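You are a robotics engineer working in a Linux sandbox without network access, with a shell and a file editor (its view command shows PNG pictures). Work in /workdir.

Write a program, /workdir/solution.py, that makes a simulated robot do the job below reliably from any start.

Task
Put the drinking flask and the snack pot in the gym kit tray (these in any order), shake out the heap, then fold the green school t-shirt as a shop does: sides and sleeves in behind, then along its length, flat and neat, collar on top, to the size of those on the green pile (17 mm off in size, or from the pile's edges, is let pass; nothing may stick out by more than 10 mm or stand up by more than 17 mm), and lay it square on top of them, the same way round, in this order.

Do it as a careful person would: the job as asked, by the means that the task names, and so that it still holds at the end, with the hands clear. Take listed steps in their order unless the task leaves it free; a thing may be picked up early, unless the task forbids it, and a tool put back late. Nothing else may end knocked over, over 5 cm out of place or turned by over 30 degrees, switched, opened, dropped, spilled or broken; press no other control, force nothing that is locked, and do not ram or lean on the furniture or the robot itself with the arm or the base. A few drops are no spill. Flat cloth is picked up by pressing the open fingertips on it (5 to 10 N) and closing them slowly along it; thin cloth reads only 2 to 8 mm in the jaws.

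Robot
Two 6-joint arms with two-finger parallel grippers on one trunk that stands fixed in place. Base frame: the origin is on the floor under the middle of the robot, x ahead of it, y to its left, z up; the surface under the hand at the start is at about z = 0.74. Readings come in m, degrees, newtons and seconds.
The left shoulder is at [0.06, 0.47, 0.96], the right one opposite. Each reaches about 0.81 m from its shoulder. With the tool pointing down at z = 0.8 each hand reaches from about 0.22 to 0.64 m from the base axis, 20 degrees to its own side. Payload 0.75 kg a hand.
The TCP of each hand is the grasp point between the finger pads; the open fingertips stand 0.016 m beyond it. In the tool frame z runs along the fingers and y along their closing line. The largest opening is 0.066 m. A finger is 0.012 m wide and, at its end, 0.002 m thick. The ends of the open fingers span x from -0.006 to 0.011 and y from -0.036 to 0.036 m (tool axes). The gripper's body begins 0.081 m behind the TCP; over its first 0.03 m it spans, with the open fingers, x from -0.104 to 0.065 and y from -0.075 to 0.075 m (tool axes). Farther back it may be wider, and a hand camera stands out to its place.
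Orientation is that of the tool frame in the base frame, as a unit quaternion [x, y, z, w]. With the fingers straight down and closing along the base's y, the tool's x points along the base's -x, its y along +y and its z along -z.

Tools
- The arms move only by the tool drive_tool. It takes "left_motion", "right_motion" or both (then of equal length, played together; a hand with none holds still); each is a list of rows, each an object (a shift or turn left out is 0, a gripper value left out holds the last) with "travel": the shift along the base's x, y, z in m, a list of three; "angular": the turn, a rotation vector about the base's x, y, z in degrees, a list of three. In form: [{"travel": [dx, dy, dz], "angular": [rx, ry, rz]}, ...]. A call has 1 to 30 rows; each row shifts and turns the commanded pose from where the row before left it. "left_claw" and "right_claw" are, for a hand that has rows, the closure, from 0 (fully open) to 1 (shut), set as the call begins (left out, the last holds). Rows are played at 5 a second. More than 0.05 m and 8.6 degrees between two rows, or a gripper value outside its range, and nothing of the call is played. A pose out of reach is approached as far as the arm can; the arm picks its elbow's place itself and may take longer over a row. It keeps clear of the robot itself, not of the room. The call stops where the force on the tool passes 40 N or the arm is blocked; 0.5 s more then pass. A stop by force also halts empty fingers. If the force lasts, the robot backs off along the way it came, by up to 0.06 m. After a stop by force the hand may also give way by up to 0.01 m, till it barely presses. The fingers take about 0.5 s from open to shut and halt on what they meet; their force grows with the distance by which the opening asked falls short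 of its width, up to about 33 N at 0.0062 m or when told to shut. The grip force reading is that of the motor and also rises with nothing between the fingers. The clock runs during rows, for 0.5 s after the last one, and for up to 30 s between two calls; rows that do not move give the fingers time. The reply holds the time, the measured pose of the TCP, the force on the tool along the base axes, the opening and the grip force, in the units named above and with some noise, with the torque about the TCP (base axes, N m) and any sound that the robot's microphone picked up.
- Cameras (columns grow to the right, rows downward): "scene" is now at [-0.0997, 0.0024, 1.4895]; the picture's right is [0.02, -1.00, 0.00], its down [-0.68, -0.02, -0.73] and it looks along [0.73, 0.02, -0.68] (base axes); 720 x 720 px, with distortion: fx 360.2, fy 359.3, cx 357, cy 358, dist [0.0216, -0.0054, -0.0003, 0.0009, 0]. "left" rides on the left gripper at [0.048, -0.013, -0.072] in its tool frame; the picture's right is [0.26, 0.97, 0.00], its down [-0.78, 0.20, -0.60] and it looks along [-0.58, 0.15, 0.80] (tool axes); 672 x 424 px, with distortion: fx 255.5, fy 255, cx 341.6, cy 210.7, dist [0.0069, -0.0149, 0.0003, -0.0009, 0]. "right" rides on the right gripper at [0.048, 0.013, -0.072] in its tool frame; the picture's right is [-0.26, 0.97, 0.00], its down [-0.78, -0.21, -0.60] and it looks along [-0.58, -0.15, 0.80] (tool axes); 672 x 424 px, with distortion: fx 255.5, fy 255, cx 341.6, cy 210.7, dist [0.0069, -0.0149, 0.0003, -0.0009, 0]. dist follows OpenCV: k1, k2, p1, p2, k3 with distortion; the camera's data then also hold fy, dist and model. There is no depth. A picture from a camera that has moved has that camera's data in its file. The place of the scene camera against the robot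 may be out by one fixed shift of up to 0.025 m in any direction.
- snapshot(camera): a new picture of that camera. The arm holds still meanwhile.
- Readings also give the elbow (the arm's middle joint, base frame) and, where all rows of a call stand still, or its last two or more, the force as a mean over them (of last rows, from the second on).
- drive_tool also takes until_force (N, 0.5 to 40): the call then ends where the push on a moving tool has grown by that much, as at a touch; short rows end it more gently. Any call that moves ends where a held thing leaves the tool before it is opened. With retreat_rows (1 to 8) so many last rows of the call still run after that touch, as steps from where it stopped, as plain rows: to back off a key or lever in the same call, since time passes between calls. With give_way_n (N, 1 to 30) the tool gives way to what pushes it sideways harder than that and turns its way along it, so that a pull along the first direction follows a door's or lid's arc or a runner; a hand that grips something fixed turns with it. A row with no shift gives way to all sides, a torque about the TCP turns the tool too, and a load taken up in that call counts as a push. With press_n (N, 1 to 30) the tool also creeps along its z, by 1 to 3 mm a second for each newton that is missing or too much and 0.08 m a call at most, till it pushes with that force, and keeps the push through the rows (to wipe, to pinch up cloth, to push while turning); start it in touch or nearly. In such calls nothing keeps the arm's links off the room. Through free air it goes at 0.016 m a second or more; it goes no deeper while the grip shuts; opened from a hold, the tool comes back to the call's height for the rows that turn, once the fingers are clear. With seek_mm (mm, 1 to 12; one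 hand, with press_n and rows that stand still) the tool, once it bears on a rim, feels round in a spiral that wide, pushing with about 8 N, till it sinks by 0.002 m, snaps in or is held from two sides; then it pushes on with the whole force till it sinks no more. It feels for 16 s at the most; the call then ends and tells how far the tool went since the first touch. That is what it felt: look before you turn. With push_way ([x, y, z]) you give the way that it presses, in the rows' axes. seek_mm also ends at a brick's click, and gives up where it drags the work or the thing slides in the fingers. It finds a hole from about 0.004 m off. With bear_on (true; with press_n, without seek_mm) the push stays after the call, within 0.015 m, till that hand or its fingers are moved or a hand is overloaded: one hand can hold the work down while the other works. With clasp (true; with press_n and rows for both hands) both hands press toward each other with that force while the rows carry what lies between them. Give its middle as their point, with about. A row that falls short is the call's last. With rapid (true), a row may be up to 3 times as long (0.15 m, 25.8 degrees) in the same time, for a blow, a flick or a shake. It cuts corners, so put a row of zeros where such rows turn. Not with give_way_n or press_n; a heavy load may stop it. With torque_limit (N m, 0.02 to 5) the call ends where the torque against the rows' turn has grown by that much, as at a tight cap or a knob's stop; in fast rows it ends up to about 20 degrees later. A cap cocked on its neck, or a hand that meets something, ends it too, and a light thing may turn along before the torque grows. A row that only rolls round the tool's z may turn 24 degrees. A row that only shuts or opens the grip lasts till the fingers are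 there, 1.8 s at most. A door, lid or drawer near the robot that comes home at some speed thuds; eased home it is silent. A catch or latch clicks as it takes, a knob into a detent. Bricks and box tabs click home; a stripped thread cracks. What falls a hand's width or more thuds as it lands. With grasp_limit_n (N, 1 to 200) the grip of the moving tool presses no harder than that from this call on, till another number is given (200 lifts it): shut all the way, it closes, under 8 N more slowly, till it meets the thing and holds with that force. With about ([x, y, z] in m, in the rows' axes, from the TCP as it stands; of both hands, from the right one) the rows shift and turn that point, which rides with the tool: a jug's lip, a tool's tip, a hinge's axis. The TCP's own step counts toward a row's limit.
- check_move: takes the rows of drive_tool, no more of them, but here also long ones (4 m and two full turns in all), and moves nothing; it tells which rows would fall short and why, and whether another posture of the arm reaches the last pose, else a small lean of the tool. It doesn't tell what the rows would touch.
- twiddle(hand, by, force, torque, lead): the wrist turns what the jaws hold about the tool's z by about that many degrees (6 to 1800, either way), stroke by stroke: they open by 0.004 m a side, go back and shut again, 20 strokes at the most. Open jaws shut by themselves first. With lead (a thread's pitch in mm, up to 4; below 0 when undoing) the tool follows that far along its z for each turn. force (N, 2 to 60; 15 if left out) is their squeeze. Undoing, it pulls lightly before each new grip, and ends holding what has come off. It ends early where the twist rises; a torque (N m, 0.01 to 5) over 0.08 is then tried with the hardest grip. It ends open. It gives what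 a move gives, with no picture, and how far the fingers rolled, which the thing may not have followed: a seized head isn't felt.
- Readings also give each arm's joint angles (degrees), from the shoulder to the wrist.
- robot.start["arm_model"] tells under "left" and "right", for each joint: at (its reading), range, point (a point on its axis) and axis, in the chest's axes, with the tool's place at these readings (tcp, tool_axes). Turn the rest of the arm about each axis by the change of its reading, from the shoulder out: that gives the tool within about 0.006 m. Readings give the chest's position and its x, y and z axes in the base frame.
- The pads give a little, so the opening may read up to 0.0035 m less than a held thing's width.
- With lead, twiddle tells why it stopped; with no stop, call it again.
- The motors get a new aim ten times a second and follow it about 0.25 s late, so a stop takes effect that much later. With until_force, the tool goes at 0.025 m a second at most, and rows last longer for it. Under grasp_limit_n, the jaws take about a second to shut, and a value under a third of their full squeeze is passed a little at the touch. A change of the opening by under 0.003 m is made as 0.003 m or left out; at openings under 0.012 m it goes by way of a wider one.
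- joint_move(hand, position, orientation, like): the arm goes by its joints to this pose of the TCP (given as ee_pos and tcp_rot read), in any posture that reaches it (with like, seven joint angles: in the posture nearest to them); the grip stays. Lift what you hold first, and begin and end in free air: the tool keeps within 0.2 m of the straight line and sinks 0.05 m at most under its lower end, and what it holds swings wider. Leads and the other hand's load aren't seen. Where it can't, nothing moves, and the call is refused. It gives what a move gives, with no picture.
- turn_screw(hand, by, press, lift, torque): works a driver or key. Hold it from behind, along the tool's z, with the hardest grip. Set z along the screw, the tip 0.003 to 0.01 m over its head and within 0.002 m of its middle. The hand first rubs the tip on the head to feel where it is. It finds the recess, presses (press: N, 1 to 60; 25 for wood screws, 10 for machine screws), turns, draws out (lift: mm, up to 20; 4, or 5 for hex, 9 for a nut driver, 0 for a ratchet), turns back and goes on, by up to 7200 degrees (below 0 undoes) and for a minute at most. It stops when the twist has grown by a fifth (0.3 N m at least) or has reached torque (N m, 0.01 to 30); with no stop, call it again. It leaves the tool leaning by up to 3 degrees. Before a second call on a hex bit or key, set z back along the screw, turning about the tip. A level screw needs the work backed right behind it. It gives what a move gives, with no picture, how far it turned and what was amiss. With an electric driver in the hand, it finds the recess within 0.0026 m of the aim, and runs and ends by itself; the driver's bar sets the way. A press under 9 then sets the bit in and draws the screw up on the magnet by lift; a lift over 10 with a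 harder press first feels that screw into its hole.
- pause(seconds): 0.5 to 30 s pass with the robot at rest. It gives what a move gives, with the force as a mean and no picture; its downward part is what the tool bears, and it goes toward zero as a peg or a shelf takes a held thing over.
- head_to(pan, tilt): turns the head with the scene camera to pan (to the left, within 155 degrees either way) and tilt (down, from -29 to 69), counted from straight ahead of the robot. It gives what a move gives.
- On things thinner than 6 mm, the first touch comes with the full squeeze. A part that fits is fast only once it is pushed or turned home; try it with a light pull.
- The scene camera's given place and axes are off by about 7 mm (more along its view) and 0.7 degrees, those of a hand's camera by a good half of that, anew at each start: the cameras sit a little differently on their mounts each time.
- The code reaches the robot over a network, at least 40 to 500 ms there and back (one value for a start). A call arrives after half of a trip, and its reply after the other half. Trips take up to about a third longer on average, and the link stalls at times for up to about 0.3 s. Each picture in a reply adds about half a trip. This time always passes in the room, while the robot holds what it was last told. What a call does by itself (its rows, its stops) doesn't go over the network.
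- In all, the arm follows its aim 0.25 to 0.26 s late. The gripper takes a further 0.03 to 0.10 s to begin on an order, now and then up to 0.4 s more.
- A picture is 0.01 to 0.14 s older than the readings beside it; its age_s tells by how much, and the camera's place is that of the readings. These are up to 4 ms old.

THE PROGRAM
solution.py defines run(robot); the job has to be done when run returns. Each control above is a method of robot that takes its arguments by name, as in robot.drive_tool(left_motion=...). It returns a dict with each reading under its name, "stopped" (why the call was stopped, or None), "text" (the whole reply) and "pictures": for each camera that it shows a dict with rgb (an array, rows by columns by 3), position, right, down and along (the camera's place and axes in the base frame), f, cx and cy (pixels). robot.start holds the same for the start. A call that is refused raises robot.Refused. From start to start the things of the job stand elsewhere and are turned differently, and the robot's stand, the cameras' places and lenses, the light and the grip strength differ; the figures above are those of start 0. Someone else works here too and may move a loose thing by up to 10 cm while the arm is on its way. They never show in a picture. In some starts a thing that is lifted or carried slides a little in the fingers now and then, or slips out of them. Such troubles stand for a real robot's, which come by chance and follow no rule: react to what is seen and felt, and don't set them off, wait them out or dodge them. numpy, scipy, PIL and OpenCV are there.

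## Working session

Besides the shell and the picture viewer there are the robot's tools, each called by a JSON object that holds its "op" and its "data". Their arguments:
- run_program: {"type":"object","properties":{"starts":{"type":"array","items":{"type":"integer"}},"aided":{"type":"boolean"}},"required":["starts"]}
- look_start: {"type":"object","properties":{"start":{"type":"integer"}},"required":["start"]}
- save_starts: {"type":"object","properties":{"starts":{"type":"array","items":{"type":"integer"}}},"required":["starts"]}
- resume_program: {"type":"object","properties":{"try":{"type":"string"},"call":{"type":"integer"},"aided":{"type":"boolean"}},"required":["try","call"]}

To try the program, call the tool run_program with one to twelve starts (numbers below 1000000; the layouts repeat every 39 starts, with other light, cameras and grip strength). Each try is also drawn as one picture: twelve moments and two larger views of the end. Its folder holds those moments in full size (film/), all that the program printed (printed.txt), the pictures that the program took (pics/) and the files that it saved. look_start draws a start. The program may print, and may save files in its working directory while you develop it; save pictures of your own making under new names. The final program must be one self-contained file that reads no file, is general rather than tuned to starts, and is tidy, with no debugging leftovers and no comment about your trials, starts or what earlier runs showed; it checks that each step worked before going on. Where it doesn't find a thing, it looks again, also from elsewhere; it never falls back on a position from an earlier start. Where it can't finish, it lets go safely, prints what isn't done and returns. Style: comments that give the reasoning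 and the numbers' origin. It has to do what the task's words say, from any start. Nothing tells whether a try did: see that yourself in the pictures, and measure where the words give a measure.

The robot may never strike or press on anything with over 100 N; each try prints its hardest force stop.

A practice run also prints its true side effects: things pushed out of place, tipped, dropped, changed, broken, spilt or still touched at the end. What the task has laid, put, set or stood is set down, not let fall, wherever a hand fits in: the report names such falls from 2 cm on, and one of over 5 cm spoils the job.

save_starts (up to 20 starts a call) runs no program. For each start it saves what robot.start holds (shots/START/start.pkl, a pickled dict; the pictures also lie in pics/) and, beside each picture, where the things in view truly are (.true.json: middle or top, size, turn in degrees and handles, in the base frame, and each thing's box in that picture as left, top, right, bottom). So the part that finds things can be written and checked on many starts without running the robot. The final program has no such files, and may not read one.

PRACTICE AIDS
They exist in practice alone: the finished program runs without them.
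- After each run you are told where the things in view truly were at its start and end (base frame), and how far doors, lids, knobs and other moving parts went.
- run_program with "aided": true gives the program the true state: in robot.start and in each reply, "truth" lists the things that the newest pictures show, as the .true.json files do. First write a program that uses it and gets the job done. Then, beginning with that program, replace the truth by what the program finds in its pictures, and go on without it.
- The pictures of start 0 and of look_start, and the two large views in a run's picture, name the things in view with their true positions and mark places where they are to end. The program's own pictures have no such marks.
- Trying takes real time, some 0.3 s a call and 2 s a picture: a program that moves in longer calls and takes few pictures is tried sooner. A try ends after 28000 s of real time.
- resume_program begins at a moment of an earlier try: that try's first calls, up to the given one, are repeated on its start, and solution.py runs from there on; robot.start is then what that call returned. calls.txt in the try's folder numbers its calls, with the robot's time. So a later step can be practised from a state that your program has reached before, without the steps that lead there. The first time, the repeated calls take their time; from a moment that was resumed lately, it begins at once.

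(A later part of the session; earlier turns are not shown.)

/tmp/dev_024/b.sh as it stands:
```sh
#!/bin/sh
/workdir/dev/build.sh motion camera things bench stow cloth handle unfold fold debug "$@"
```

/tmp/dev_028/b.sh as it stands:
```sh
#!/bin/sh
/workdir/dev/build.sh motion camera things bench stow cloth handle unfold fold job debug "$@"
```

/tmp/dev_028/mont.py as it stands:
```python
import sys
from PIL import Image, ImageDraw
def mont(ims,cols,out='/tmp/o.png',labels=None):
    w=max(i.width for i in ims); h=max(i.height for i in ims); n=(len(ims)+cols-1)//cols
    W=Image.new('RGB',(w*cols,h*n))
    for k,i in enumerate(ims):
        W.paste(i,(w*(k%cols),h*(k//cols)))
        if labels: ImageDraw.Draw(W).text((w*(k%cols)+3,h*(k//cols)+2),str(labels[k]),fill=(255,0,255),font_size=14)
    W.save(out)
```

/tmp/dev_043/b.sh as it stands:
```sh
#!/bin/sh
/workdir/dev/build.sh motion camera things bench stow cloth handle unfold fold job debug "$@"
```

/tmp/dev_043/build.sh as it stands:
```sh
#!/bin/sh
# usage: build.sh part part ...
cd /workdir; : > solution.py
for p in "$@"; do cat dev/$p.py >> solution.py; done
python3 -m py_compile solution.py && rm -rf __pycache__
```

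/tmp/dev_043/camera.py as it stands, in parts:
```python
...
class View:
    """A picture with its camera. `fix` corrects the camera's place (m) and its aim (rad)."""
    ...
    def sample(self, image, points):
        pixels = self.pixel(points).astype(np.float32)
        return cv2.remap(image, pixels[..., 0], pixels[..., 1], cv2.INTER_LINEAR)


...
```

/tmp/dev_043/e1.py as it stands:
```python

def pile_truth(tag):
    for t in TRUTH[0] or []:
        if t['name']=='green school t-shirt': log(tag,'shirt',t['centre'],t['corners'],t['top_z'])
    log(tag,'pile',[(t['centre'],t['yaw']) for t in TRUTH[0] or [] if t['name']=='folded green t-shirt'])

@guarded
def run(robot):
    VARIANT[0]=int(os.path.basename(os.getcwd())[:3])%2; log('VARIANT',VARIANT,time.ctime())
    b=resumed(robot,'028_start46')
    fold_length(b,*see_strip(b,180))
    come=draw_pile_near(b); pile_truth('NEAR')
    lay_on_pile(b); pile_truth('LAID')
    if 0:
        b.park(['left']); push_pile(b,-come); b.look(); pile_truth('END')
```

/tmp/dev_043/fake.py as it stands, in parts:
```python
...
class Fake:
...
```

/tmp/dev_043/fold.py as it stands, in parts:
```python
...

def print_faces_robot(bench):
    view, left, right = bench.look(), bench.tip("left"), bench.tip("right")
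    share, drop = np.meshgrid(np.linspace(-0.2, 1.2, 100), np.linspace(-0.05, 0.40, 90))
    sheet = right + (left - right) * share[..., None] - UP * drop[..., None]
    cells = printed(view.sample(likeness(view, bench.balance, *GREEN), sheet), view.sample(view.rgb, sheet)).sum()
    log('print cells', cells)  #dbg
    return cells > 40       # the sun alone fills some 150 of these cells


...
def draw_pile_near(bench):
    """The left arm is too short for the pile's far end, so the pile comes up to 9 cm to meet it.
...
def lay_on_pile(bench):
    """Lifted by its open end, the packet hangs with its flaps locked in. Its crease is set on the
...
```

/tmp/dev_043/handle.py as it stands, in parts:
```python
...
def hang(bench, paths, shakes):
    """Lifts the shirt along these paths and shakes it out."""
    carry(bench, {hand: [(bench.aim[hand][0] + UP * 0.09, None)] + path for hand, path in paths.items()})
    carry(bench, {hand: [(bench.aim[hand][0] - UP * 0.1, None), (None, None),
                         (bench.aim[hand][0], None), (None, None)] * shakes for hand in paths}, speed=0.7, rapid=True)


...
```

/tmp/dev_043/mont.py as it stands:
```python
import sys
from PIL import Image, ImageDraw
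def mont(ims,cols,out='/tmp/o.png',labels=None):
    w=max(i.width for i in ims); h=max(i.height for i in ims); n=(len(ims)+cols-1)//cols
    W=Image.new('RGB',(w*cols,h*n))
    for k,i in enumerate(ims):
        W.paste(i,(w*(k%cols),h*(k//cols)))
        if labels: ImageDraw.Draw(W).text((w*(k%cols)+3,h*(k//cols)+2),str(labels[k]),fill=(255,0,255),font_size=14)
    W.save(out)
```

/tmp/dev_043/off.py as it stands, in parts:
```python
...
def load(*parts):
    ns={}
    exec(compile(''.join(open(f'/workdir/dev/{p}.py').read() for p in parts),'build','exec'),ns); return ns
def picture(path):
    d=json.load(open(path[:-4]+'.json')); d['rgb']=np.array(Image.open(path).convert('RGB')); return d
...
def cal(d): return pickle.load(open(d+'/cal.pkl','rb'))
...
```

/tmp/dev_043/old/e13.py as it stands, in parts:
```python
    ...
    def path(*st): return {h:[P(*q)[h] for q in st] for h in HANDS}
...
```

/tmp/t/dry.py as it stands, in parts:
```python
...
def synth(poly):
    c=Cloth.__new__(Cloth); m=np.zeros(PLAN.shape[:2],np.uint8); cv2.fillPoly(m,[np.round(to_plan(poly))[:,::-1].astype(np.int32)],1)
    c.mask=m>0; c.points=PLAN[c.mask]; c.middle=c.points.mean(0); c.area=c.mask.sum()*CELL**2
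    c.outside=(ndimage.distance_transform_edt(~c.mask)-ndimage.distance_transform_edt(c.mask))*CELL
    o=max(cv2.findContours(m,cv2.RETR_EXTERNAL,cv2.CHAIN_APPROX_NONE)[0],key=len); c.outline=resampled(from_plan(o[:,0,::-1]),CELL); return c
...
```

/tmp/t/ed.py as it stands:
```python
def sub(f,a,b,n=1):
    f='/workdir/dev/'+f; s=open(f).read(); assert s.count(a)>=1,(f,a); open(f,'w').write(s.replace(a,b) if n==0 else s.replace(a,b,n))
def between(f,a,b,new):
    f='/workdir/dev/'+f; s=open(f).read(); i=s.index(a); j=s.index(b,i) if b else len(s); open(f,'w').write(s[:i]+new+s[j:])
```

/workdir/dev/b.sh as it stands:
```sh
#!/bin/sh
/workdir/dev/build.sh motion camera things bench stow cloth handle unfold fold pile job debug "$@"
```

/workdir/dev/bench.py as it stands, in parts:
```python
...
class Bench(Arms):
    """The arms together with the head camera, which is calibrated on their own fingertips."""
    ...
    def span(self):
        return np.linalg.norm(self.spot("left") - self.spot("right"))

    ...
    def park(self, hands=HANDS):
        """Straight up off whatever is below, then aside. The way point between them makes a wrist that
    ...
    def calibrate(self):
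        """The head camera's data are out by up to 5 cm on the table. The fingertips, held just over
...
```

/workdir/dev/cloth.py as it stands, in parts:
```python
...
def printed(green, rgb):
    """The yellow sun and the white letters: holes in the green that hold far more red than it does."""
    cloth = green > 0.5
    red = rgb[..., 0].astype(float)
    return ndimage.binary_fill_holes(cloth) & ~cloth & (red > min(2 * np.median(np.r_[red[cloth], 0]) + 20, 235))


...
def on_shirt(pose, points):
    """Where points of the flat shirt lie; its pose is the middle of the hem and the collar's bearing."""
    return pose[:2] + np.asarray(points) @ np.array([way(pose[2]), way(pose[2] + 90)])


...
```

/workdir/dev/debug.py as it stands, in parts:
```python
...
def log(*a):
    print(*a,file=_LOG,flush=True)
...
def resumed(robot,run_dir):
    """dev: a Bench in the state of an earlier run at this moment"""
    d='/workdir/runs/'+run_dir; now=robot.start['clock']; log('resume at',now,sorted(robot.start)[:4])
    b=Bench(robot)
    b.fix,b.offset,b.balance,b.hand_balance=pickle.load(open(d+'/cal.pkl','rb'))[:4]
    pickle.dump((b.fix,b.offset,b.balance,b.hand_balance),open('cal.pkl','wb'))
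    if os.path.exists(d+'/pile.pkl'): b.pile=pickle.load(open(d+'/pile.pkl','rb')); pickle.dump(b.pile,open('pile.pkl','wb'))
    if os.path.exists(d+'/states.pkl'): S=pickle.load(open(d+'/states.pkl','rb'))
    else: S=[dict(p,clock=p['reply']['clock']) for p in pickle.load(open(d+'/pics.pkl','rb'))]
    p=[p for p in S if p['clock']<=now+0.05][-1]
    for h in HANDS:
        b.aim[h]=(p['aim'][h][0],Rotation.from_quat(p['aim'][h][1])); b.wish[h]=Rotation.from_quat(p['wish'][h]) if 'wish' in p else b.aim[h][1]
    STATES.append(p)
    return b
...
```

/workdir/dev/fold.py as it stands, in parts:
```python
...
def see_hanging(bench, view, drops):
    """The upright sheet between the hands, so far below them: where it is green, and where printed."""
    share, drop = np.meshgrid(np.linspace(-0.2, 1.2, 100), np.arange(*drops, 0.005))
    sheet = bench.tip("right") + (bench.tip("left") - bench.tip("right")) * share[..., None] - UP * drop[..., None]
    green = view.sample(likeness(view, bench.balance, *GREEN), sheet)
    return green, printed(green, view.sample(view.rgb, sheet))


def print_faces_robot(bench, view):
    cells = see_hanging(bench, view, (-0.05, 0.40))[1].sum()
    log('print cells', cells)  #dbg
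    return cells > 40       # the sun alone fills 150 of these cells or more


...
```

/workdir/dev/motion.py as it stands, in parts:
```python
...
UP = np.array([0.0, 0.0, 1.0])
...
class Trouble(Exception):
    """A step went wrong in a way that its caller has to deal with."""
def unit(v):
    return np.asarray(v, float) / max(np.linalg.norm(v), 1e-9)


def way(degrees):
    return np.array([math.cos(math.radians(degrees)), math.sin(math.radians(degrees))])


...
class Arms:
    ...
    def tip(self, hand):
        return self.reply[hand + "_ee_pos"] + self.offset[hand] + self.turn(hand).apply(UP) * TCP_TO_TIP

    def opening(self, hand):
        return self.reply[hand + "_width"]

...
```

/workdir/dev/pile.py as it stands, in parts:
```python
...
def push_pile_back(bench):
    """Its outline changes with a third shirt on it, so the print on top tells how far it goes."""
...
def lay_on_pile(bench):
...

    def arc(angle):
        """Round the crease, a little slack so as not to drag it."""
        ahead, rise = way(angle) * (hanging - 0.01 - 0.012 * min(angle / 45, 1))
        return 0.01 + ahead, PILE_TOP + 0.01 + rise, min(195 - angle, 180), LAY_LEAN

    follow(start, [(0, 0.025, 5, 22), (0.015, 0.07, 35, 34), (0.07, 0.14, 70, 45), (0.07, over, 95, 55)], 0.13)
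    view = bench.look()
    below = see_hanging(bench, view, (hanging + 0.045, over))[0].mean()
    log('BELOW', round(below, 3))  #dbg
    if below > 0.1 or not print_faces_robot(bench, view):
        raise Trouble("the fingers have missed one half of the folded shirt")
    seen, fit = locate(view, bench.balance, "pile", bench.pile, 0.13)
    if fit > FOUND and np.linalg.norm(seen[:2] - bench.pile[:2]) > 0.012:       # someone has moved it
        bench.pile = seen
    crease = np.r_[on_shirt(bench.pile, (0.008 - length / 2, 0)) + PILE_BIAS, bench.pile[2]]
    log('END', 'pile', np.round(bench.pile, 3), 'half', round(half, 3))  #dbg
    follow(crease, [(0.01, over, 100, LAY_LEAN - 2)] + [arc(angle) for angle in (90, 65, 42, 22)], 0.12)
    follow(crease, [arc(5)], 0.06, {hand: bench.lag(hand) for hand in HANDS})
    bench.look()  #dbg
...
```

```bash
cd /workdir/dev; cat fold.py fake.py off.py e1.py; cat /tmp/t/dry.py
```

```text
# ----------------------------------------------------------------------------------------------
# Folding
# ----------------------------------------------------------------------------------------------
# The shirt lies across the table, its collar at either hand.
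SLIDE = 3               # newtons: enough to take the cloth along, which slides on the table as a whole


def see_hanging(bench, view, drops):
    """The upright sheet between the hands, so far below them: where it is green, and where printed."""
    share, drop = np.meshgrid(np.linspace(-0.2, 1.2, 100), np.arange(*drops, 0.005))
    sheet = bench.tip("right") + (bench.tip("left") - bench.tip("right")) * share[..., None] - UP * drop[..., None]
    green = view.sample(likeness(view, bench.balance, *GREEN), sheet)
    return green, printed(green, view.sample(view.rgb, sheet))


def print_faces_robot(bench, view):
    cells = see_hanging(bench, view, (-0.05, 0.40))[1].sum()
    log('print cells', cells)  #dbg
    return cells > 40       # the sun alone fills 150 of these cells or more


def lay_by_side(bench, collar_hand, face_down, faces_robot=None):
    """Held at hem and shoulder, the shirt hangs with what lies beyond the grips folded over. It is laid
    towards the robot or away, whichever gives the wanted face. Returns the side that lies open."""
    ys = {"right": -0.095, "left": bench.span() + 0.012 - 0.095}
    swing = 90 - bearing(bench.spot("left") - bench.spot("right"))      # the fingers turn with the fold
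    out = {hand: outwards(hand, (0.45, ys[hand])) for hand in HANDS}
    yaws = {hand: out[hand] + np.clip(wrap(yaw_of(bench.wish[hand]) + swing - out[hand]), -100, 100) for hand in HANDS}
    hang(bench, abreast(ys, [(0.42, 0.46)], yaws), shakes=1)
    if faces_robot is None:
        faces_robot = print_faces_robot(bench, bench.look())
    free = FAR if faces_robot == face_down else NEAR
    paths = abreast(ys, LAY[free], yaws)
    for hand in HANDS:
        paths[hand][-1][0][1] -= SIDE[hand] * 0.005
    if free == FAR and collar_hand == "right":      # laid askew, the far sleeve comes within its reach
        for (tip, _), shift in zip(paths["left"][2:], (0.02, 0.045, 0.06)):
            tip[:2] += (shift, -shift / 12)
    spread(bench, paths)
    return free


def first_side(bench, hem_hand, collar_hand):
    """Lifted face up by a fold line, the shirt lets that side and its sleeve drop behind it. It ends
    face down with them on top. Returns its picture, its pose, its open side and how far the crease
    is from the middle line at the hem and at the sleeve."""
    face_down, faces_robot, held = False, None, SHOULDER_GRIP
    for attempt in range(6):
        free = lay_by_side(bench, collar_hand, face_down, faces_robot)
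        side = free * SIDE[collar_hand]
        hem, yaw = bench.spot(hem_hand), bearing(bench.spot(collar_hand) - bench.spot(hem_hand))
        wipe_off(bench, np.array([free, 0.0]))
        cloth, edge = see_shirt(bench), EDGE[EDGE[:, 1] * side > 0.03 - FOLD_LINE]
        pose = cloth.fit(np.r_[hem + turned((-0.015, held * side), yaw), yaw], edge)
        astray = np.mean(np.abs(cloth.gaps(on_shirt(pose, edge))) > 0.012)
        crease = (cloth.sides(pose, np.linspace(0.03, 0.36, 7)) * -side).max(1)
        log('FLAT', face_down, free, np.round(pose, 3).tolist(), 'astray', round(astray, 2), 'crease', np.round(crease, 3), 'print', len(cloth.print))  #dbg
        if astray > 0.45:
            raise Trouble("the shirt does not lie flat")
        # The print fills 1400 cells. Later on, a side that is folded in front may hide it.
        face_down = len(cloth.print) < 60 and (face_down or attempt == 0)
        # The second side makes up for this one's error, but the collar has to stay near the middle.
        if face_down and astray < 0.2 and np.all(np.abs(crease - PACKET_WIDE / 2) < np.linspace(0.028, 0.018, 7)):
            return cloth, pose, side, (crease[0], np.median(crease[4:]))
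        grips = {}
        for hand, end, sense in ((hem_hand, 0.0, 1), (collar_hand, 0.40, -1)):
            inwards = way(pose[2]) * sense
            line = on_shirt(pose, (end, FOLD_LINE * side)) + np.arange(-0.03, 0.04, 0.001)[:, None] * inwards
            grips[hand] = (line[np.argmax(cloth.gaps(line) < 0)], inwards, bearing(inwards))
        take_hold(bench, grips)
        face_down, faces_robot, held = not face_down, face_down == (free == NEAR), FOLD_LINE
    raise Trouble("the first side does not fold")


def second_side(bench, hands, cloth, pose, side, creases):
    """Turns the open side over by the hem's corner and the sleeve's tip. The fingers close across the
    fold, so that the cloth has only to bend at their ends, not to twist."""
    out, grips = way(pose[2] + 90) * side, {}
    for hand, part in zip(hands, ("hem", "sleeve")):
        tip, inner = on_shirt(pose, CORNERS[part, side])
        corner = cloth.corner_near(tip, inner)
        if corner is None:
            raise Trouble(f"the {part} is not where it should be")
        log('SIDE2', np.round(in_shirt(pose, corner), 3))  #dbg
        grips[hand] = (corner, unit(inner - tip), pose[2])
    take_hold(bench, grips)
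    paths = {}
    # The hem is folded narrower than the shoulders, so that it will not show beside them.
    for hand, crease, wide in zip(hands, creases, (PACKET_WIDE - 0.014, PACKET_WIDE)):
        # Shutting, the inner finger has drawn the whole shirt after it by half the opening.
        start = bench.spot(hand)
        reach = (start - pose[:2]) @ out - (wide - crease) - PINCH / 2
        paths[hand] = [(at(start - out * 2 * reach * share, rise * reach + above), None) for share, rise, above in
                       ((0.15, 0.45, 0.025), (0.5, 0.75, 0.025), (0.85, 0.4, 0.016), (1, 0, 0.012))]
    carry(bench, paths, speed=0.13, rows=[2, 3, 3, 2])
    bench.look()  #dbg
    wipe_off(bench, -out, {hand: (PARK[hand], tool(-30 * SIDE[hand])) for hand in HANDS})


def see_strip(bench, yaw):
    cloth = see_shirt(bench, 0.008)
    pose, length, widths = cloth.oblong(yaw)
    log('STRIP', np.round(pose, 3), round(length, 3), np.round(widths, 3))  #dbg
    if abs(length - SHIRT_LONG) > 0.04 or np.abs(widths - PACKET_WIDE).max() > 0.03:
        raise Trouble("the sides are not folded in neatly")
    return cloth, pose


def slide_strip(bench, pose, sense):
    """The shut fingers press on the strip and slide it round by the side `sense`, till it lies straight
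    ahead with the collar at the table's near edge."""
    start, end = on_shirt(pose, (SHIRT_LONG / 2, 0)), np.array([TABLE_X[0] + SHIRT_LONG / 2, 0.0])
    turn = wrap(180 - pose[2]) * 1.07       # soft arms and cloth give back some of it

    def hands_at(share, heights):
        yaw = pose[2] + turn * share
        # On the way its corners stay on the table and off the board.
        x = max(start[0] + (end[0] - start[0]) * share, TABLE_X[0] - 0.01 + np.abs(way(yaw)) @ (SHIRT_LONG, PACKET_WIDE) / 2)
        middle = np.array([x, end[1] + (start[1] - end[1]) * math.cos(share * math.pi / 2)])
        spots = {hand: middle + way(yaw) * 0.115 * sense * SIDE[hand] for hand in HANDS}
        return {hand: (at(spots[hand], heights[hand]),
                       tool(yaw - 135 * sense - 50 * SIDE[hand], 10, outwards(hand, spots[hand]))) for hand in HANDS}

    above, low = (hands_at(0, dict.fromkeys(HANDS, height)) for height in (0.1, 0.04))
    bench.go({hand: [above[hand], low[hand]] for hand in HANDS}, claw=1)
    bench.move({hand: [(at(low[hand][0], 0.014) - bench.lag(hand), None)] for hand in HANDS}, speed=0.06)
    bench.press(HANDS, SLIDE, rows=4)
    steps = [hands_at(share, {hand: bench.aim[hand][0][2] - TABLE for hand in HANDS}) for share in np.arange(1, 7) / 6]
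    bench.go({hand: [step[hand] for step in steps] for hand in HANDS}, speed=0.09, press_n=SLIDE, push_way=[0, 0, -1])
    bench.go({hand: [(bench.aim[hand][0] + UP * 0.09, None), (at((0.44, 0.24 * SIDE[hand]), 0.15), tool(-50 * SIDE[hand], 15))]
              for hand in HANDS}, claw=closure(PINCH))


def end_grips(cloth, pose):
    """The outer finger starts on the table beyond the corner, or it would gather only the flap."""
    sides, grips = cloth.sides(pose, [0.03])[0], {}
    for hand, side in zip(HANDS, sides):
        inwards = way(pose[2] + 45 * SIDE[hand])
        grips[hand] = (on_shirt(pose, (0, side)) - inwards * 0.002, inwards, bearing(inwards) + 90)
    return grips


def turn_strip(bench, collar_hand):
    """Both hands reach both of its ends only if it lies straight ahead. Returns its picture and pose."""
    sense = SIDE[collar_hand]
    cloth, pose = see_strip(bench, 90 * sense)
    for attempt in range(3):
        slide_strip(bench, pose, sense)
        cloth, pose = see_strip(bench, 180 * sense)
        if abs(wrap(pose[2] - 180)) < 8 and all(in_reach(hand, point + inwards * INSET)
                                                for hand, (point, inwards, _) in end_grips(cloth, pose).items()):
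            return cloth, pose
    raise Trouble("the shirt does not slide into place")


def fold_length(bench, cloth, pose):
    """The hem goes over onto the shoulders, so the sleeves stay flat where they lie."""
    take_hold(bench, end_grips(cloth, pose), 0.05)
    # The hem is given some slack across. That lets the hands draw the chest taut later, holding both.
    frame, half = from_other_end(pose, SHIRT_LONG), np.ptp(cloth.sides(pose, [0.03])) / 2 - 0.022
    # Drawn out a little first, the strip lies taut and leaves room at the platform for the next grip.
    drawn = np.mean([in_shirt(frame, bench.spot(hand))[0] for hand in HANDS]) + 0.05
    carry(bench, {hand: [(at(on_shirt(frame, (drawn, half * SIDE[hand])), 0.035), None)] for hand in HANDS}, speed=0.1)
    # The collar may have moved aside by a centimetre, and the hem has to follow it.
    aside = see_shirt(bench, 0.008).sides(frame, [0.09, 0.12]).mean()
    log('ASIDE', round(aside, 3), 'half', round(half, 3))  #dbg
    end = drawn - 2 * (SHIRT_LONG - PACKET_LONG - 0.028)        # the grip and the crease take up the rest
    # The hem comes down steeply, as it would drag the lower half along once it lay on it.
    # Its last centimetre does just that, which smooths it.
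    stations = ((0.31, 0.11, 118, 42), (0.19, 0.16, 90, 40), (0.075, 0.135, 62, 38), (0.022, 0.07, 45, 36),
                (0, 0.025, 40, 34), (-0.012, 0.02, 38, 34))
    carry(bench, {hand: [(at(on_shirt(frame, (end + ahead, aside + half * SIDE[hand])), height),
                          side_turn(hand, frame[2] - 90 * SIDE[hand], roll, lean))
                         for ahead, height, roll, lean in stations] for hand in HANDS}, speed=0.14)
    wipe_off(bench, {hand: way(frame[2] + 160 * SIDE[hand]) * 1.3 for hand in HANDS},
             {hand: (PARK[hand], tool(-40 * SIDE[hand])) for hand in HANDS}, rise=0.008)


def side_turn(hand, towards, roll, lean):
    """The tool's turn for a hand that points `towards` the cloth from its side. `roll` runs from 180
    to 0 degrees as the cloth is turned over."""
    return tool(towards - SIDE[hand] * (90 - roll), lean, towards)


"""kinematic stand-in, to catch refusals and reach errors before spending simulator time"""
import numpy as np, pickle
from scipy.spatial.transform import Rotation as Ro
class Fake:
    class Refused(Exception): pass
    def __init__(s,start=0,pic=None):
        s.start=pickle.load(open(f'/workdir/shots/{start}/start.pkl','rb')); s.r=dict(s.start); s.pic=pic; s.n=0
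    def _r(s): s.r=dict(s.r); s.r['text']=''; s.n+=1; return s.r
    def head_to(s,**k): return s._r()
    def pause(s,**k): return s._r()
    def snapshot(s,camera): return dict(pictures={camera:s.pic or s.start['pictures'][camera]})
    def drive_tool(s,**k):
        f=3 if k.get('rapid') else 1; s.r=dict(s.r)
        for h in ('left','right'):
            if h+'_motion' not in k: continue
            m=k[h+'_motion']; assert 1<=len(m)<=30
            p=np.array(s.r[h+'_ee_pos']); R=Ro.from_quat(s.r[h+'_tcp_rot'])
            for row in m:
                assert np.linalg.norm(row['travel'])<=0.05*f and np.linalg.norm(row['angular'])<=8.6*f,row
                p=p+row['travel']; R=Ro.from_rotvec(row['angular'],degrees=True)*R
            s.r[h+'_ee_pos']=list(p); s.r[h+'_tcp_rot']=list(R.as_quat())
            if h+'_claw' in k: s.r[h+'_width']=max(0.066*(1-k[h+'_claw']),0.003)
        s.r['clock']+=len(m)*0.2+0.8
        return s._r()
"""Offline helpers: load the build's namespace and a run's pictures."""
import sys,os,json,pickle,glob
import numpy as np, cv2
from PIL import Image, ImageDraw
sys.path.insert(0,'/workdir/dev')
from mont import mont
def load(*parts):
    ns={}
    exec(compile(''.join(open(f'/workdir/dev/{p}.py').read() for p in parts),'build','exec'),ns); return ns
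def picture(path):
    d=json.load(open(path[:-4]+'.json')); d['rgb']=np.array(Image.open(path).convert('RGB')); return d
def rundir(run,start): return glob.glob(f'/workdir/runs/{int(run):03d}_start{start}')[0]
def cal(d): return pickle.load(open(d+'/cal.pkl','rb'))
def plan(ns,view,x=(0.19,0.80),y=(-0.45,0.5),h=0.005,px=0.001,grid=0.05):
    """top view, x up, y left"""
    xs=np.arange(x[1],x[0],-px); ys=np.arange(y[1],y[0],-px)
    X,Y=np.meshgrid(xs,ys,indexing='ij')
    pix=view.pixel(np.stack([X,Y,np.full_like(X,.74+h)],-1)).astype(np.float32)
    im=Image.fromarray(cv2.remap(view.rgb,pix[...,0],pix[...,1],cv2.INTER_CUBIC)); d=ImageDraw.Draw(im)
    to=lambda p:((y[1]-p[1])/px,(x[1]-p[0])/px)
    if grid:
        for gx in np.arange(np.ceil(x[0]/grid)*grid,x[1],grid):
            for gy in np.arange(np.ceil(y[0]/grid)*grid,y[1],grid):
                u,v=to((gx,gy)); d.ellipse((u-1,v-1,u+1,v+1),fill=(255,0,0))
            d.text((2,to((gx,0))[1]-5),'%.2f'%gx,fill=(255,255,0))
        for gy in np.arange(np.ceil(y[0]/grid/2)*grid*2,y[1],grid*2): d.text((to((0,gy))[0]-10,im.height-12),'%.1f'%gy,fill=(255,255,0))
    return im,d,to

@guarded
def run(robot):
    VARIANT[0]=int(os.path.basename(os.getcwd())[:3])%2; log('VARIANT',VARIANT,time.ctime())
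    b=resumed(robot,'028_start46')
    fold_length(b,*see_strip(b,180))
    come=draw_pile_near(b); pile_truth('NEAR')
    lay_on_pile(b); pile_truth('LAID')
    if 0:
        b.park(['left']); push_pile(b,-come); b.look(); pile_truth('END')
import sys; sys.path[:0]=['/workdir/dev','/workdir']; sys.dont_write_bytecode=True
import solution,fake,cam,pickle
from solution import *
solution._LOG=open('/tmp/t/dry.log','w')
def cal(s): s.balance=table_grey(s.look()); s.hand_balance=table_grey(View(s.picture('right')))
solution.Bench.calibrate=cal
F=fake.Fake(); b=Bench(F); b.calibrate(); b.park()
def synth(poly):
    c=Cloth.__new__(Cloth); m=np.zeros(PLAN.shape[:2],np.uint8); cv2.fillPoly(m,[np.round(to_plan(poly))[:,::-1].astype(np.int32)],1)
    c.mask=m>0; c.points=PLAN[c.mask]; c.middle=c.points.mean(0); c.area=c.mask.sum()*CELL**2
    c.outside=(ndimage.distance_transform_edt(~c.mask)-ndimage.distance_transform_edt(c.mask))*CELL
    o=max(cv2.findContours(m,cv2.RETR_EXTERNAL,cv2.CHAIN_APPROX_NONE)[0],key=len); c.outline=resampled(from_plan(o[:,0,::-1]),CELL); return c
def S(poly): return lambda h=0: synth(poly)
```

```bash
cd /workdir; cat > /tmp/t/hang.py <<'E'
import sys,re; sys.path.insert(0,'/workdir/dev')
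from off import *
ns=load('motion','camera','things','bench','stow','cloth','handle','unfold','fold','pile'); globals().update({k:v for k,v in ns.items() if k not in('plan',)})
ims=[]
for run in sys.argv[1:]:
    d=glob.glob(f'/workdir/runs/{int(run):03d}_start*')[0]
    try: fix,off,bal,_=cal(d)[:4]; P=[p for p in pickle.load(open(d+'/pics.pkl','rb')) if 'scene' in p['file']]
    except Exception as e: continue
    class B(Bench):
        def __init__(s,p): s.reply=p['reply']; s.offset=off; s.balance=bal; s.fix=fix; s.p=p
        def look(s): return View(picture(d+'/pics/'+s.p['file']),fix)
    for p in P:
        b=B(p)
        if b.tip('left')[2]>0.93 and abs(b.tip('left')[1])<0.15 and b.opening('left')<0.015 and b.span()<0.2:
            v=b.look(); mid=(b.tip('left')+b.tip('right'))/2
            s,dr=np.meshgrid(np.arange(0.15,-0.15,-0.001),np.arange(-0.12,0.25,0.001))
            sheet=mid+unit(b.tip('left')-b.tip('right'))*s[...,None]-UP*dr[...,None]
            im=Image.fromarray(v.sample(v.rgb,sheet)); ImageDraw.Draw(im).text((3,3),run+' %.3f'%b.span(),fill=(255,0,0)); ims.append(im)
W=Image.new('RGB',(300*5,370*((len(ims)+4)//5)))
for i,im in enumerate(ims): W.paste(im,(300*(i%5),370*(i//5)))
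W.save('/tmp/o.png')
E
python3 /tmp/t/hang.py 33 34 35 36 37 38 39 40 41 43
```

```text
(no output)
```

View /tmp/o.png

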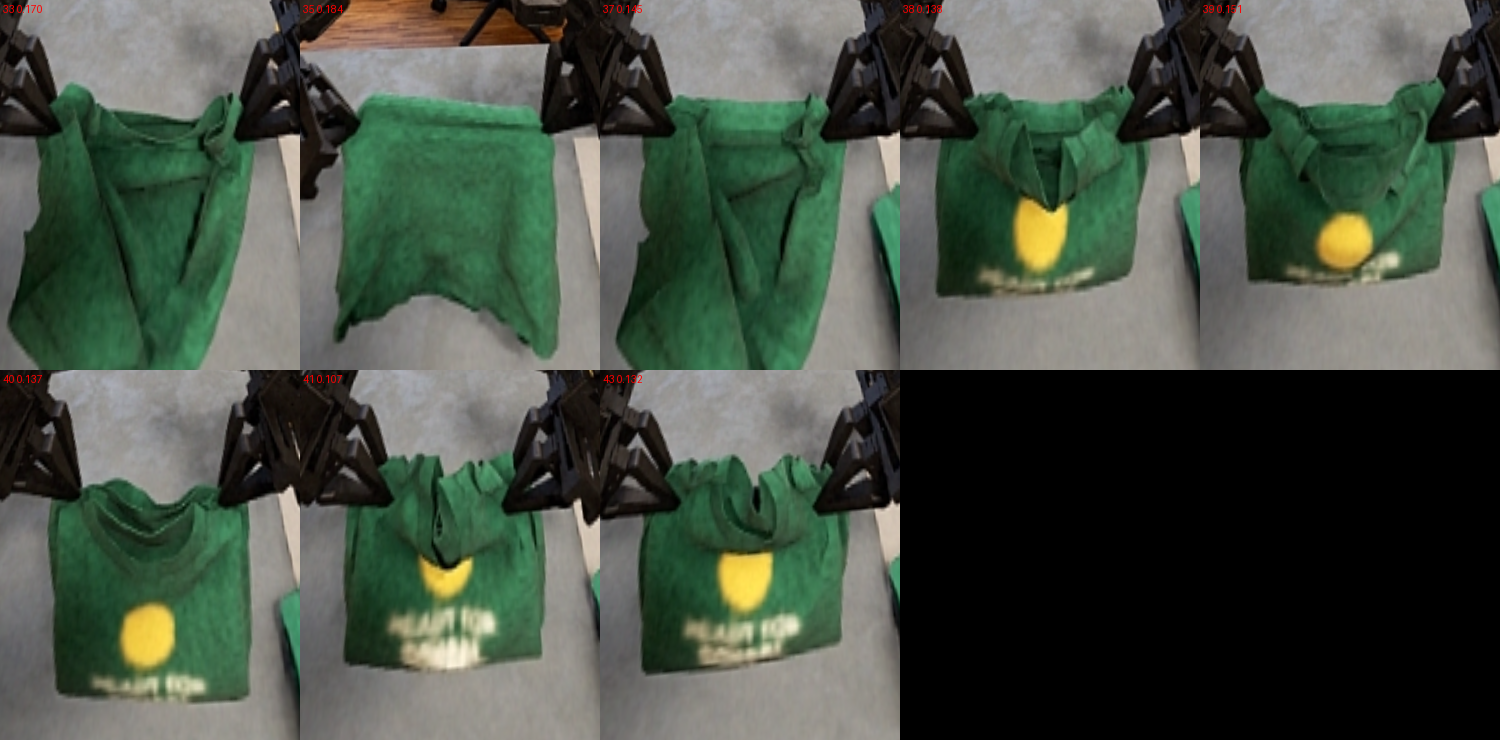

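```bash
cd /workdir; python3 /tmp/t/chk.py 33 35 38 39 40 41 43; sed -i 's/v=b.look(); mid=/v=b.look(); g,pr=see_hanging(b,v,(-0.05,0.4)); print(run,g.shape,(g>0.5).sum(),pr.sum(),(ndimage.binary_fill_holes(g>0.5)\&(g<=0.5)).sum()); mid=/' /tmp/t/hang.py; python3 /tmp/t/hang.py 38 39 43
```

```text
33
  hang 149_scene.png below 0.75
    print cells 0
    no print shows on top of the pile
35
  hang 146_scene.png below 0.164
    print cells 0
    CHECK print 1306 [0.01  0.022] beyond [-0.008  0.015 -0.014  0.013]
38
  hang 166_scene.png below 0.0
    print cells 0
    CHECK print 1329 [-0.015 -0.052] beyond [-0.029 -0.058 -0.015  0.054]
    the shirt does not lie square on the pile
39
  hang 167_scene.png below 0.0
    print cells 0
    CHECK print 1296 [-0.018  0.002] beyond [-0.024  0.006 -0.014 -0.001]
40
  hang 165_scene.png below 0.075
    print cells 0
    CHECK print 1418 [-0.032 -0.008] beyond [-0.01   0.004 -0.013  0.01 ]
    the shirt does not lie square on the pile
41
  hang 162_scene.png below 0.0
    print cells 0
    CHECK print 1528 [ 0.014 -0.056] beyond [-0.    -0.015 -0.013  0.053]
    the shirt does not lie square on the pile
43
  hang 159_scene.png below 0.0
    print cells 0
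    CHECK print 1310 [0.004 0.007] beyond [-0.012  0.002 -0.014 -0.002]
38 (90, 100) 2889 0 1
39 (90, 100) 2744 0 0
43 (90, 100) 2831 0 0
```

```bash
cd /workdir; cat > /tmp/t/h2.py <<'E'
exec(open('/tmp/t/hang.py').read().replace("ims.append(im)","ims.append(im); ims.append(Image.fromarray((g*255).astype(np.uint8)).convert('RGB').resize((300,270))); ims.append(Image.fromarray(v.sample(v.rgb,b.tip('right')+(b.tip('left')-b.tip('right'))*np.meshgrid(np.linspace(-0.2,1.2,100),np.arange(-0.05,.4,.005))[0][...,None]-UP*np.meshgrid(np.linspace(-0.2,1.2,100),np.arange(-0.05,.4,.005))[1][...,None])).resize((300,270)))"))
E
python3 /tmp/t/h2.py 38 43; grep -n "def printed" -A6 dev/*.py
```

```text
38 (90, 100) 2889 0 1
43 (90, 100) 2831 0 0
dev/cloth.py:35:def printed(green, rgb):
dev/cloth.py-36-    """The yellow sun and the white letters: holes in the green that hold far more red than it does."""
dev/cloth.py-37-    cloth = green > 0.5
dev/cloth.py-38-    red = rgb[..., 0].astype(float)
dev/cloth.py-39-    return ndimage.binary_fill_holes(cloth) & ~cloth & (red > min(2 * np.median(np.r_[red[cloth], 0]) + 20, 235))
dev/cloth.py-40-
dev/cloth.py-41-
```

View /tmp/o.png

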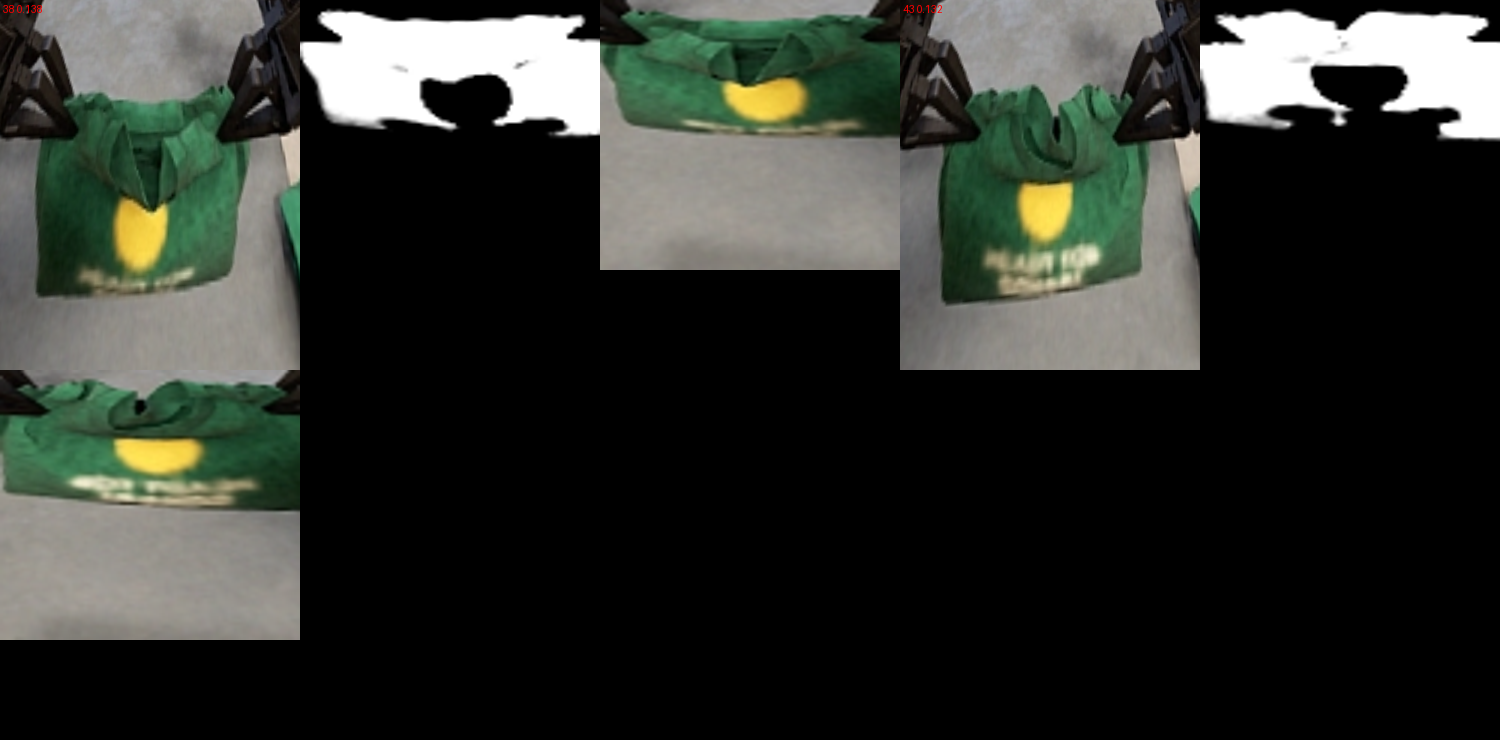

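```bash
cd /workdir/dev; cat > /tmp/t/e.py <<'E'
exec(open('/tmp/t/ed.py').read())
sub('fold.py','''def see_hanging(bench, view, drops):
    """The upright sheet between the hands, so far below them: where it is green, and where printed."""
    share, drop = np.meshgrid(np.linspace(-0.2, 1.2, 100), np.arange(*drops, 0.005))''','''def see_hanging(bench, view, drops, shares):
    """Where it is green, and where printed, on the upright sheet so far below the hands and over these
    shares of the way between them."""
    share, drop = np.meshgrid(np.linspace(*shares, 100), np.arange(*drops, 0.005))''')
sub('fold.py','see_hanging(bench, view, (-0.05, 0.40))[1]','see_hanging(bench, view, (-0.05, 0.40), (-0.2, 1.2))[1]')
sub('fold.py','def print_faces_robot(bench, view):\n    cells = see_hanging(bench, view,','def print_faces_robot(bench):\n    cells = see_hanging(bench, bench.look(),')
sub('fold.py','print_faces_robot(bench, bench.look())','print_faces_robot(bench)')
between('pile.py','    below = see_hanging','        raise Trouble("the fingers have missed','''    chest, below = (see_hanging(bench, view, drops, (0.15, 0.85))[0].mean()
                    for drops in ((0.03, 0.14), (hanging + 0.045, over)))
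    log('BELOW', round(chest, 3), round(below, 3))  #dbg
    if chest > 0.96 or below > 0.3:     # no print on the green chest, or green below the crease
''')
E
python3 /tmp/t/e.py; sed -n '/view = bench.look()/,/seen, fit/p' pile.py; cd ..; sed -i "s/print('  hang',p\['file'\].*/print('  hang',p['file'],[see_hanging(b,v,dr,(0.15,0.85))[0].mean().round(3) for dr in ((0.03,0.14),(0.195,0.243))])/" /tmp/t/chk.py; python3 /tmp/t/chk.py 33 35 37 38 39 40 41 43 | grep -B1 hang
```

```text
    view = bench.look()
    chest, below = (see_hanging(bench, view, drops, (0.15, 0.85))[0].mean()
                    for drops in ((0.03, 0.14), (hanging + 0.045, over)))
    log('BELOW', round(chest, 3), round(below, 3))  #dbg
    if chest > 0.96 or below > 0.3:     # no print on the green chest, or green below the crease
        raise Trouble("the fingers have missed one half of the folded shirt")
    seen, fit = locate(view, bench.balance, "pile", bench.pile, 0.13)
33
  hang 149_scene.png [np.float32(1.0), np.float32(0.984)]
--
35
  hang 146_scene.png [np.float32(1.0), np.float32(0.034)]
--
37
  hang 156_scene.png [np.float32(1.0), np.float32(1.0)]
--
38
  hang 166_scene.png [np.float32(0.679), np.float32(0.0)]
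--
39
  hang 167_scene.png [np.float32(0.731), np.float32(0.0)]
--
40
  hang 165_scene.png [np.float32(0.848), np.float32(0.007)]
--
41
  hang 162_scene.png [np.float32(0.552), np.float32(0.0)]
--
43
  hang 159_scene.png [np.float32(0.547), np.float32(0.0)]
```

```bash
cd /workdir; dev/b.sh m1; cat > /tmp/t/dry2.py <<'E'
exec(open('/tmp/t/dry.py').read())
import itertools, time, traceback
S_=solution
def fresh(pile=(0.38,-0.31,0)):
    F=fake.Fake(); b=Bench(F); b.calibrate(); b.park(); b.pile=np.array(pile,float); return b
def rect(pose,L,W): return on_shirt(np.array(pose,float),[(0,W/2),(L,W/2),(L,-W/2),(0,-W/2)])
def attempt(name,f):
    t=time.time()
    try: r=f(); print('ok ',name,r if r is not None else '','%.0fs'%(time.time()-t))
    except Trouble as e: print('TRB',name,e, [x.name for x in traceback.extract_tb(e.__traceback__)][1:6])
    except Exception as e: print('ERR',name); traceback.print_exc()
def endgame(pile,packet=(0.50,0.0,180)):
    b=fresh(pile); state={'p':np.array(pile,float)}
    S_.see_shirt=lambda bench,h=0: synth(rect(packet,0.232,0.195))
    pp=S_._pp if hasattr(S_,'_pp') else S_.push_pile; S_._pp=pp
    def push(bench,aside): pp(bench,aside); state['p']=state['p']+np.r_[way(state['p'][2]+90)*aside,0]
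    S_.push_pile=push
    b.find=lambda *a,**k: state['p'].copy()
    S_.locate=lambda *a:(state['p'].copy(),0.8)
    S_.see_hanging=lambda bench,v,drops,sh:(np.array([0.6 if drops[0]<0.1 else 0]),None)
    S_.see_pile=lambda bench:(None,state['p'][:2].copy())
    c0=b.reply['clock']
    draw_pile_near(b); d=b.pile_drawn; lay_on_pile(b); push_pile_back(b)
    return 'drawn %.3f left %.3f  t=%.0f'%(d,b.pile_drawn,b.reply['clock']-c0)
if __name__=='__main__':
    for x,y,yaw in [(0.38,-0.31,0),(0.392,-0.332,6),(0.392,-0.332,-5),(0.367,-0.295,6),(0.367,-0.332,-5),(0.367,-0.295,-5),(0.392,-0.295,6),(0.40,-0.40,0),(0.45,-0.3,0),(0.33,-0.25,10)]:
        attempt((x,y,yaw),lambda:endgame((x,y,yaw)))
    for pk in [(0.47,0.03,172),(0.47,-0.03,188),(0.53,0.03,188),(0.53,-0.03,172)]:
        attempt(pk,lambda:endgame((0.38,-0.31,0),pk))
E
python3 /tmp/t/dry2.py
```

```text
ok  (0.38, -0.31, 0) drawn 0.056 left 0.000  t=64 0s
ok  (0.392, -0.332, 6) drawn 0.076 left 0.000  t=65 0s
ok  (0.392, -0.332, -5) drawn 0.098 left 0.000  t=65 0s
ok  (0.367, -0.295, 6) drawn 0.020 left 0.020  t=50 0s
ok  (0.367, -0.332, -5) drawn 0.078 left 0.000  t=65 0s
ok  (0.367, -0.295, -5) drawn 0.042 left 0.000  t=63 0s
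ok  (0.392, -0.295, 6) drawn 0.038 left 0.000  t=64 0s
ok  (0.4, -0.4, 0) drawn 0.162 left 0.000  t=68 0s
ok  (0.45, -0.3, 0) drawn 0.106 left 0.000  t=66 0s
ok  (0.33, -0.25, 10) drawn 0.000 left 0.000  t=36 0s
ok  (0.47, 0.03, 172) drawn 0.056 left 0.000  t=65 0s
ok  (0.47, -0.03, 188) drawn 0.056 left 0.000  t=65 0s
ok  (0.53, 0.03, 188) drawn 0.056 left 0.000  t=65 0s
ok  (0.53, -0.03, 172) drawn 0.056 left 0.000  t=65 0s
```

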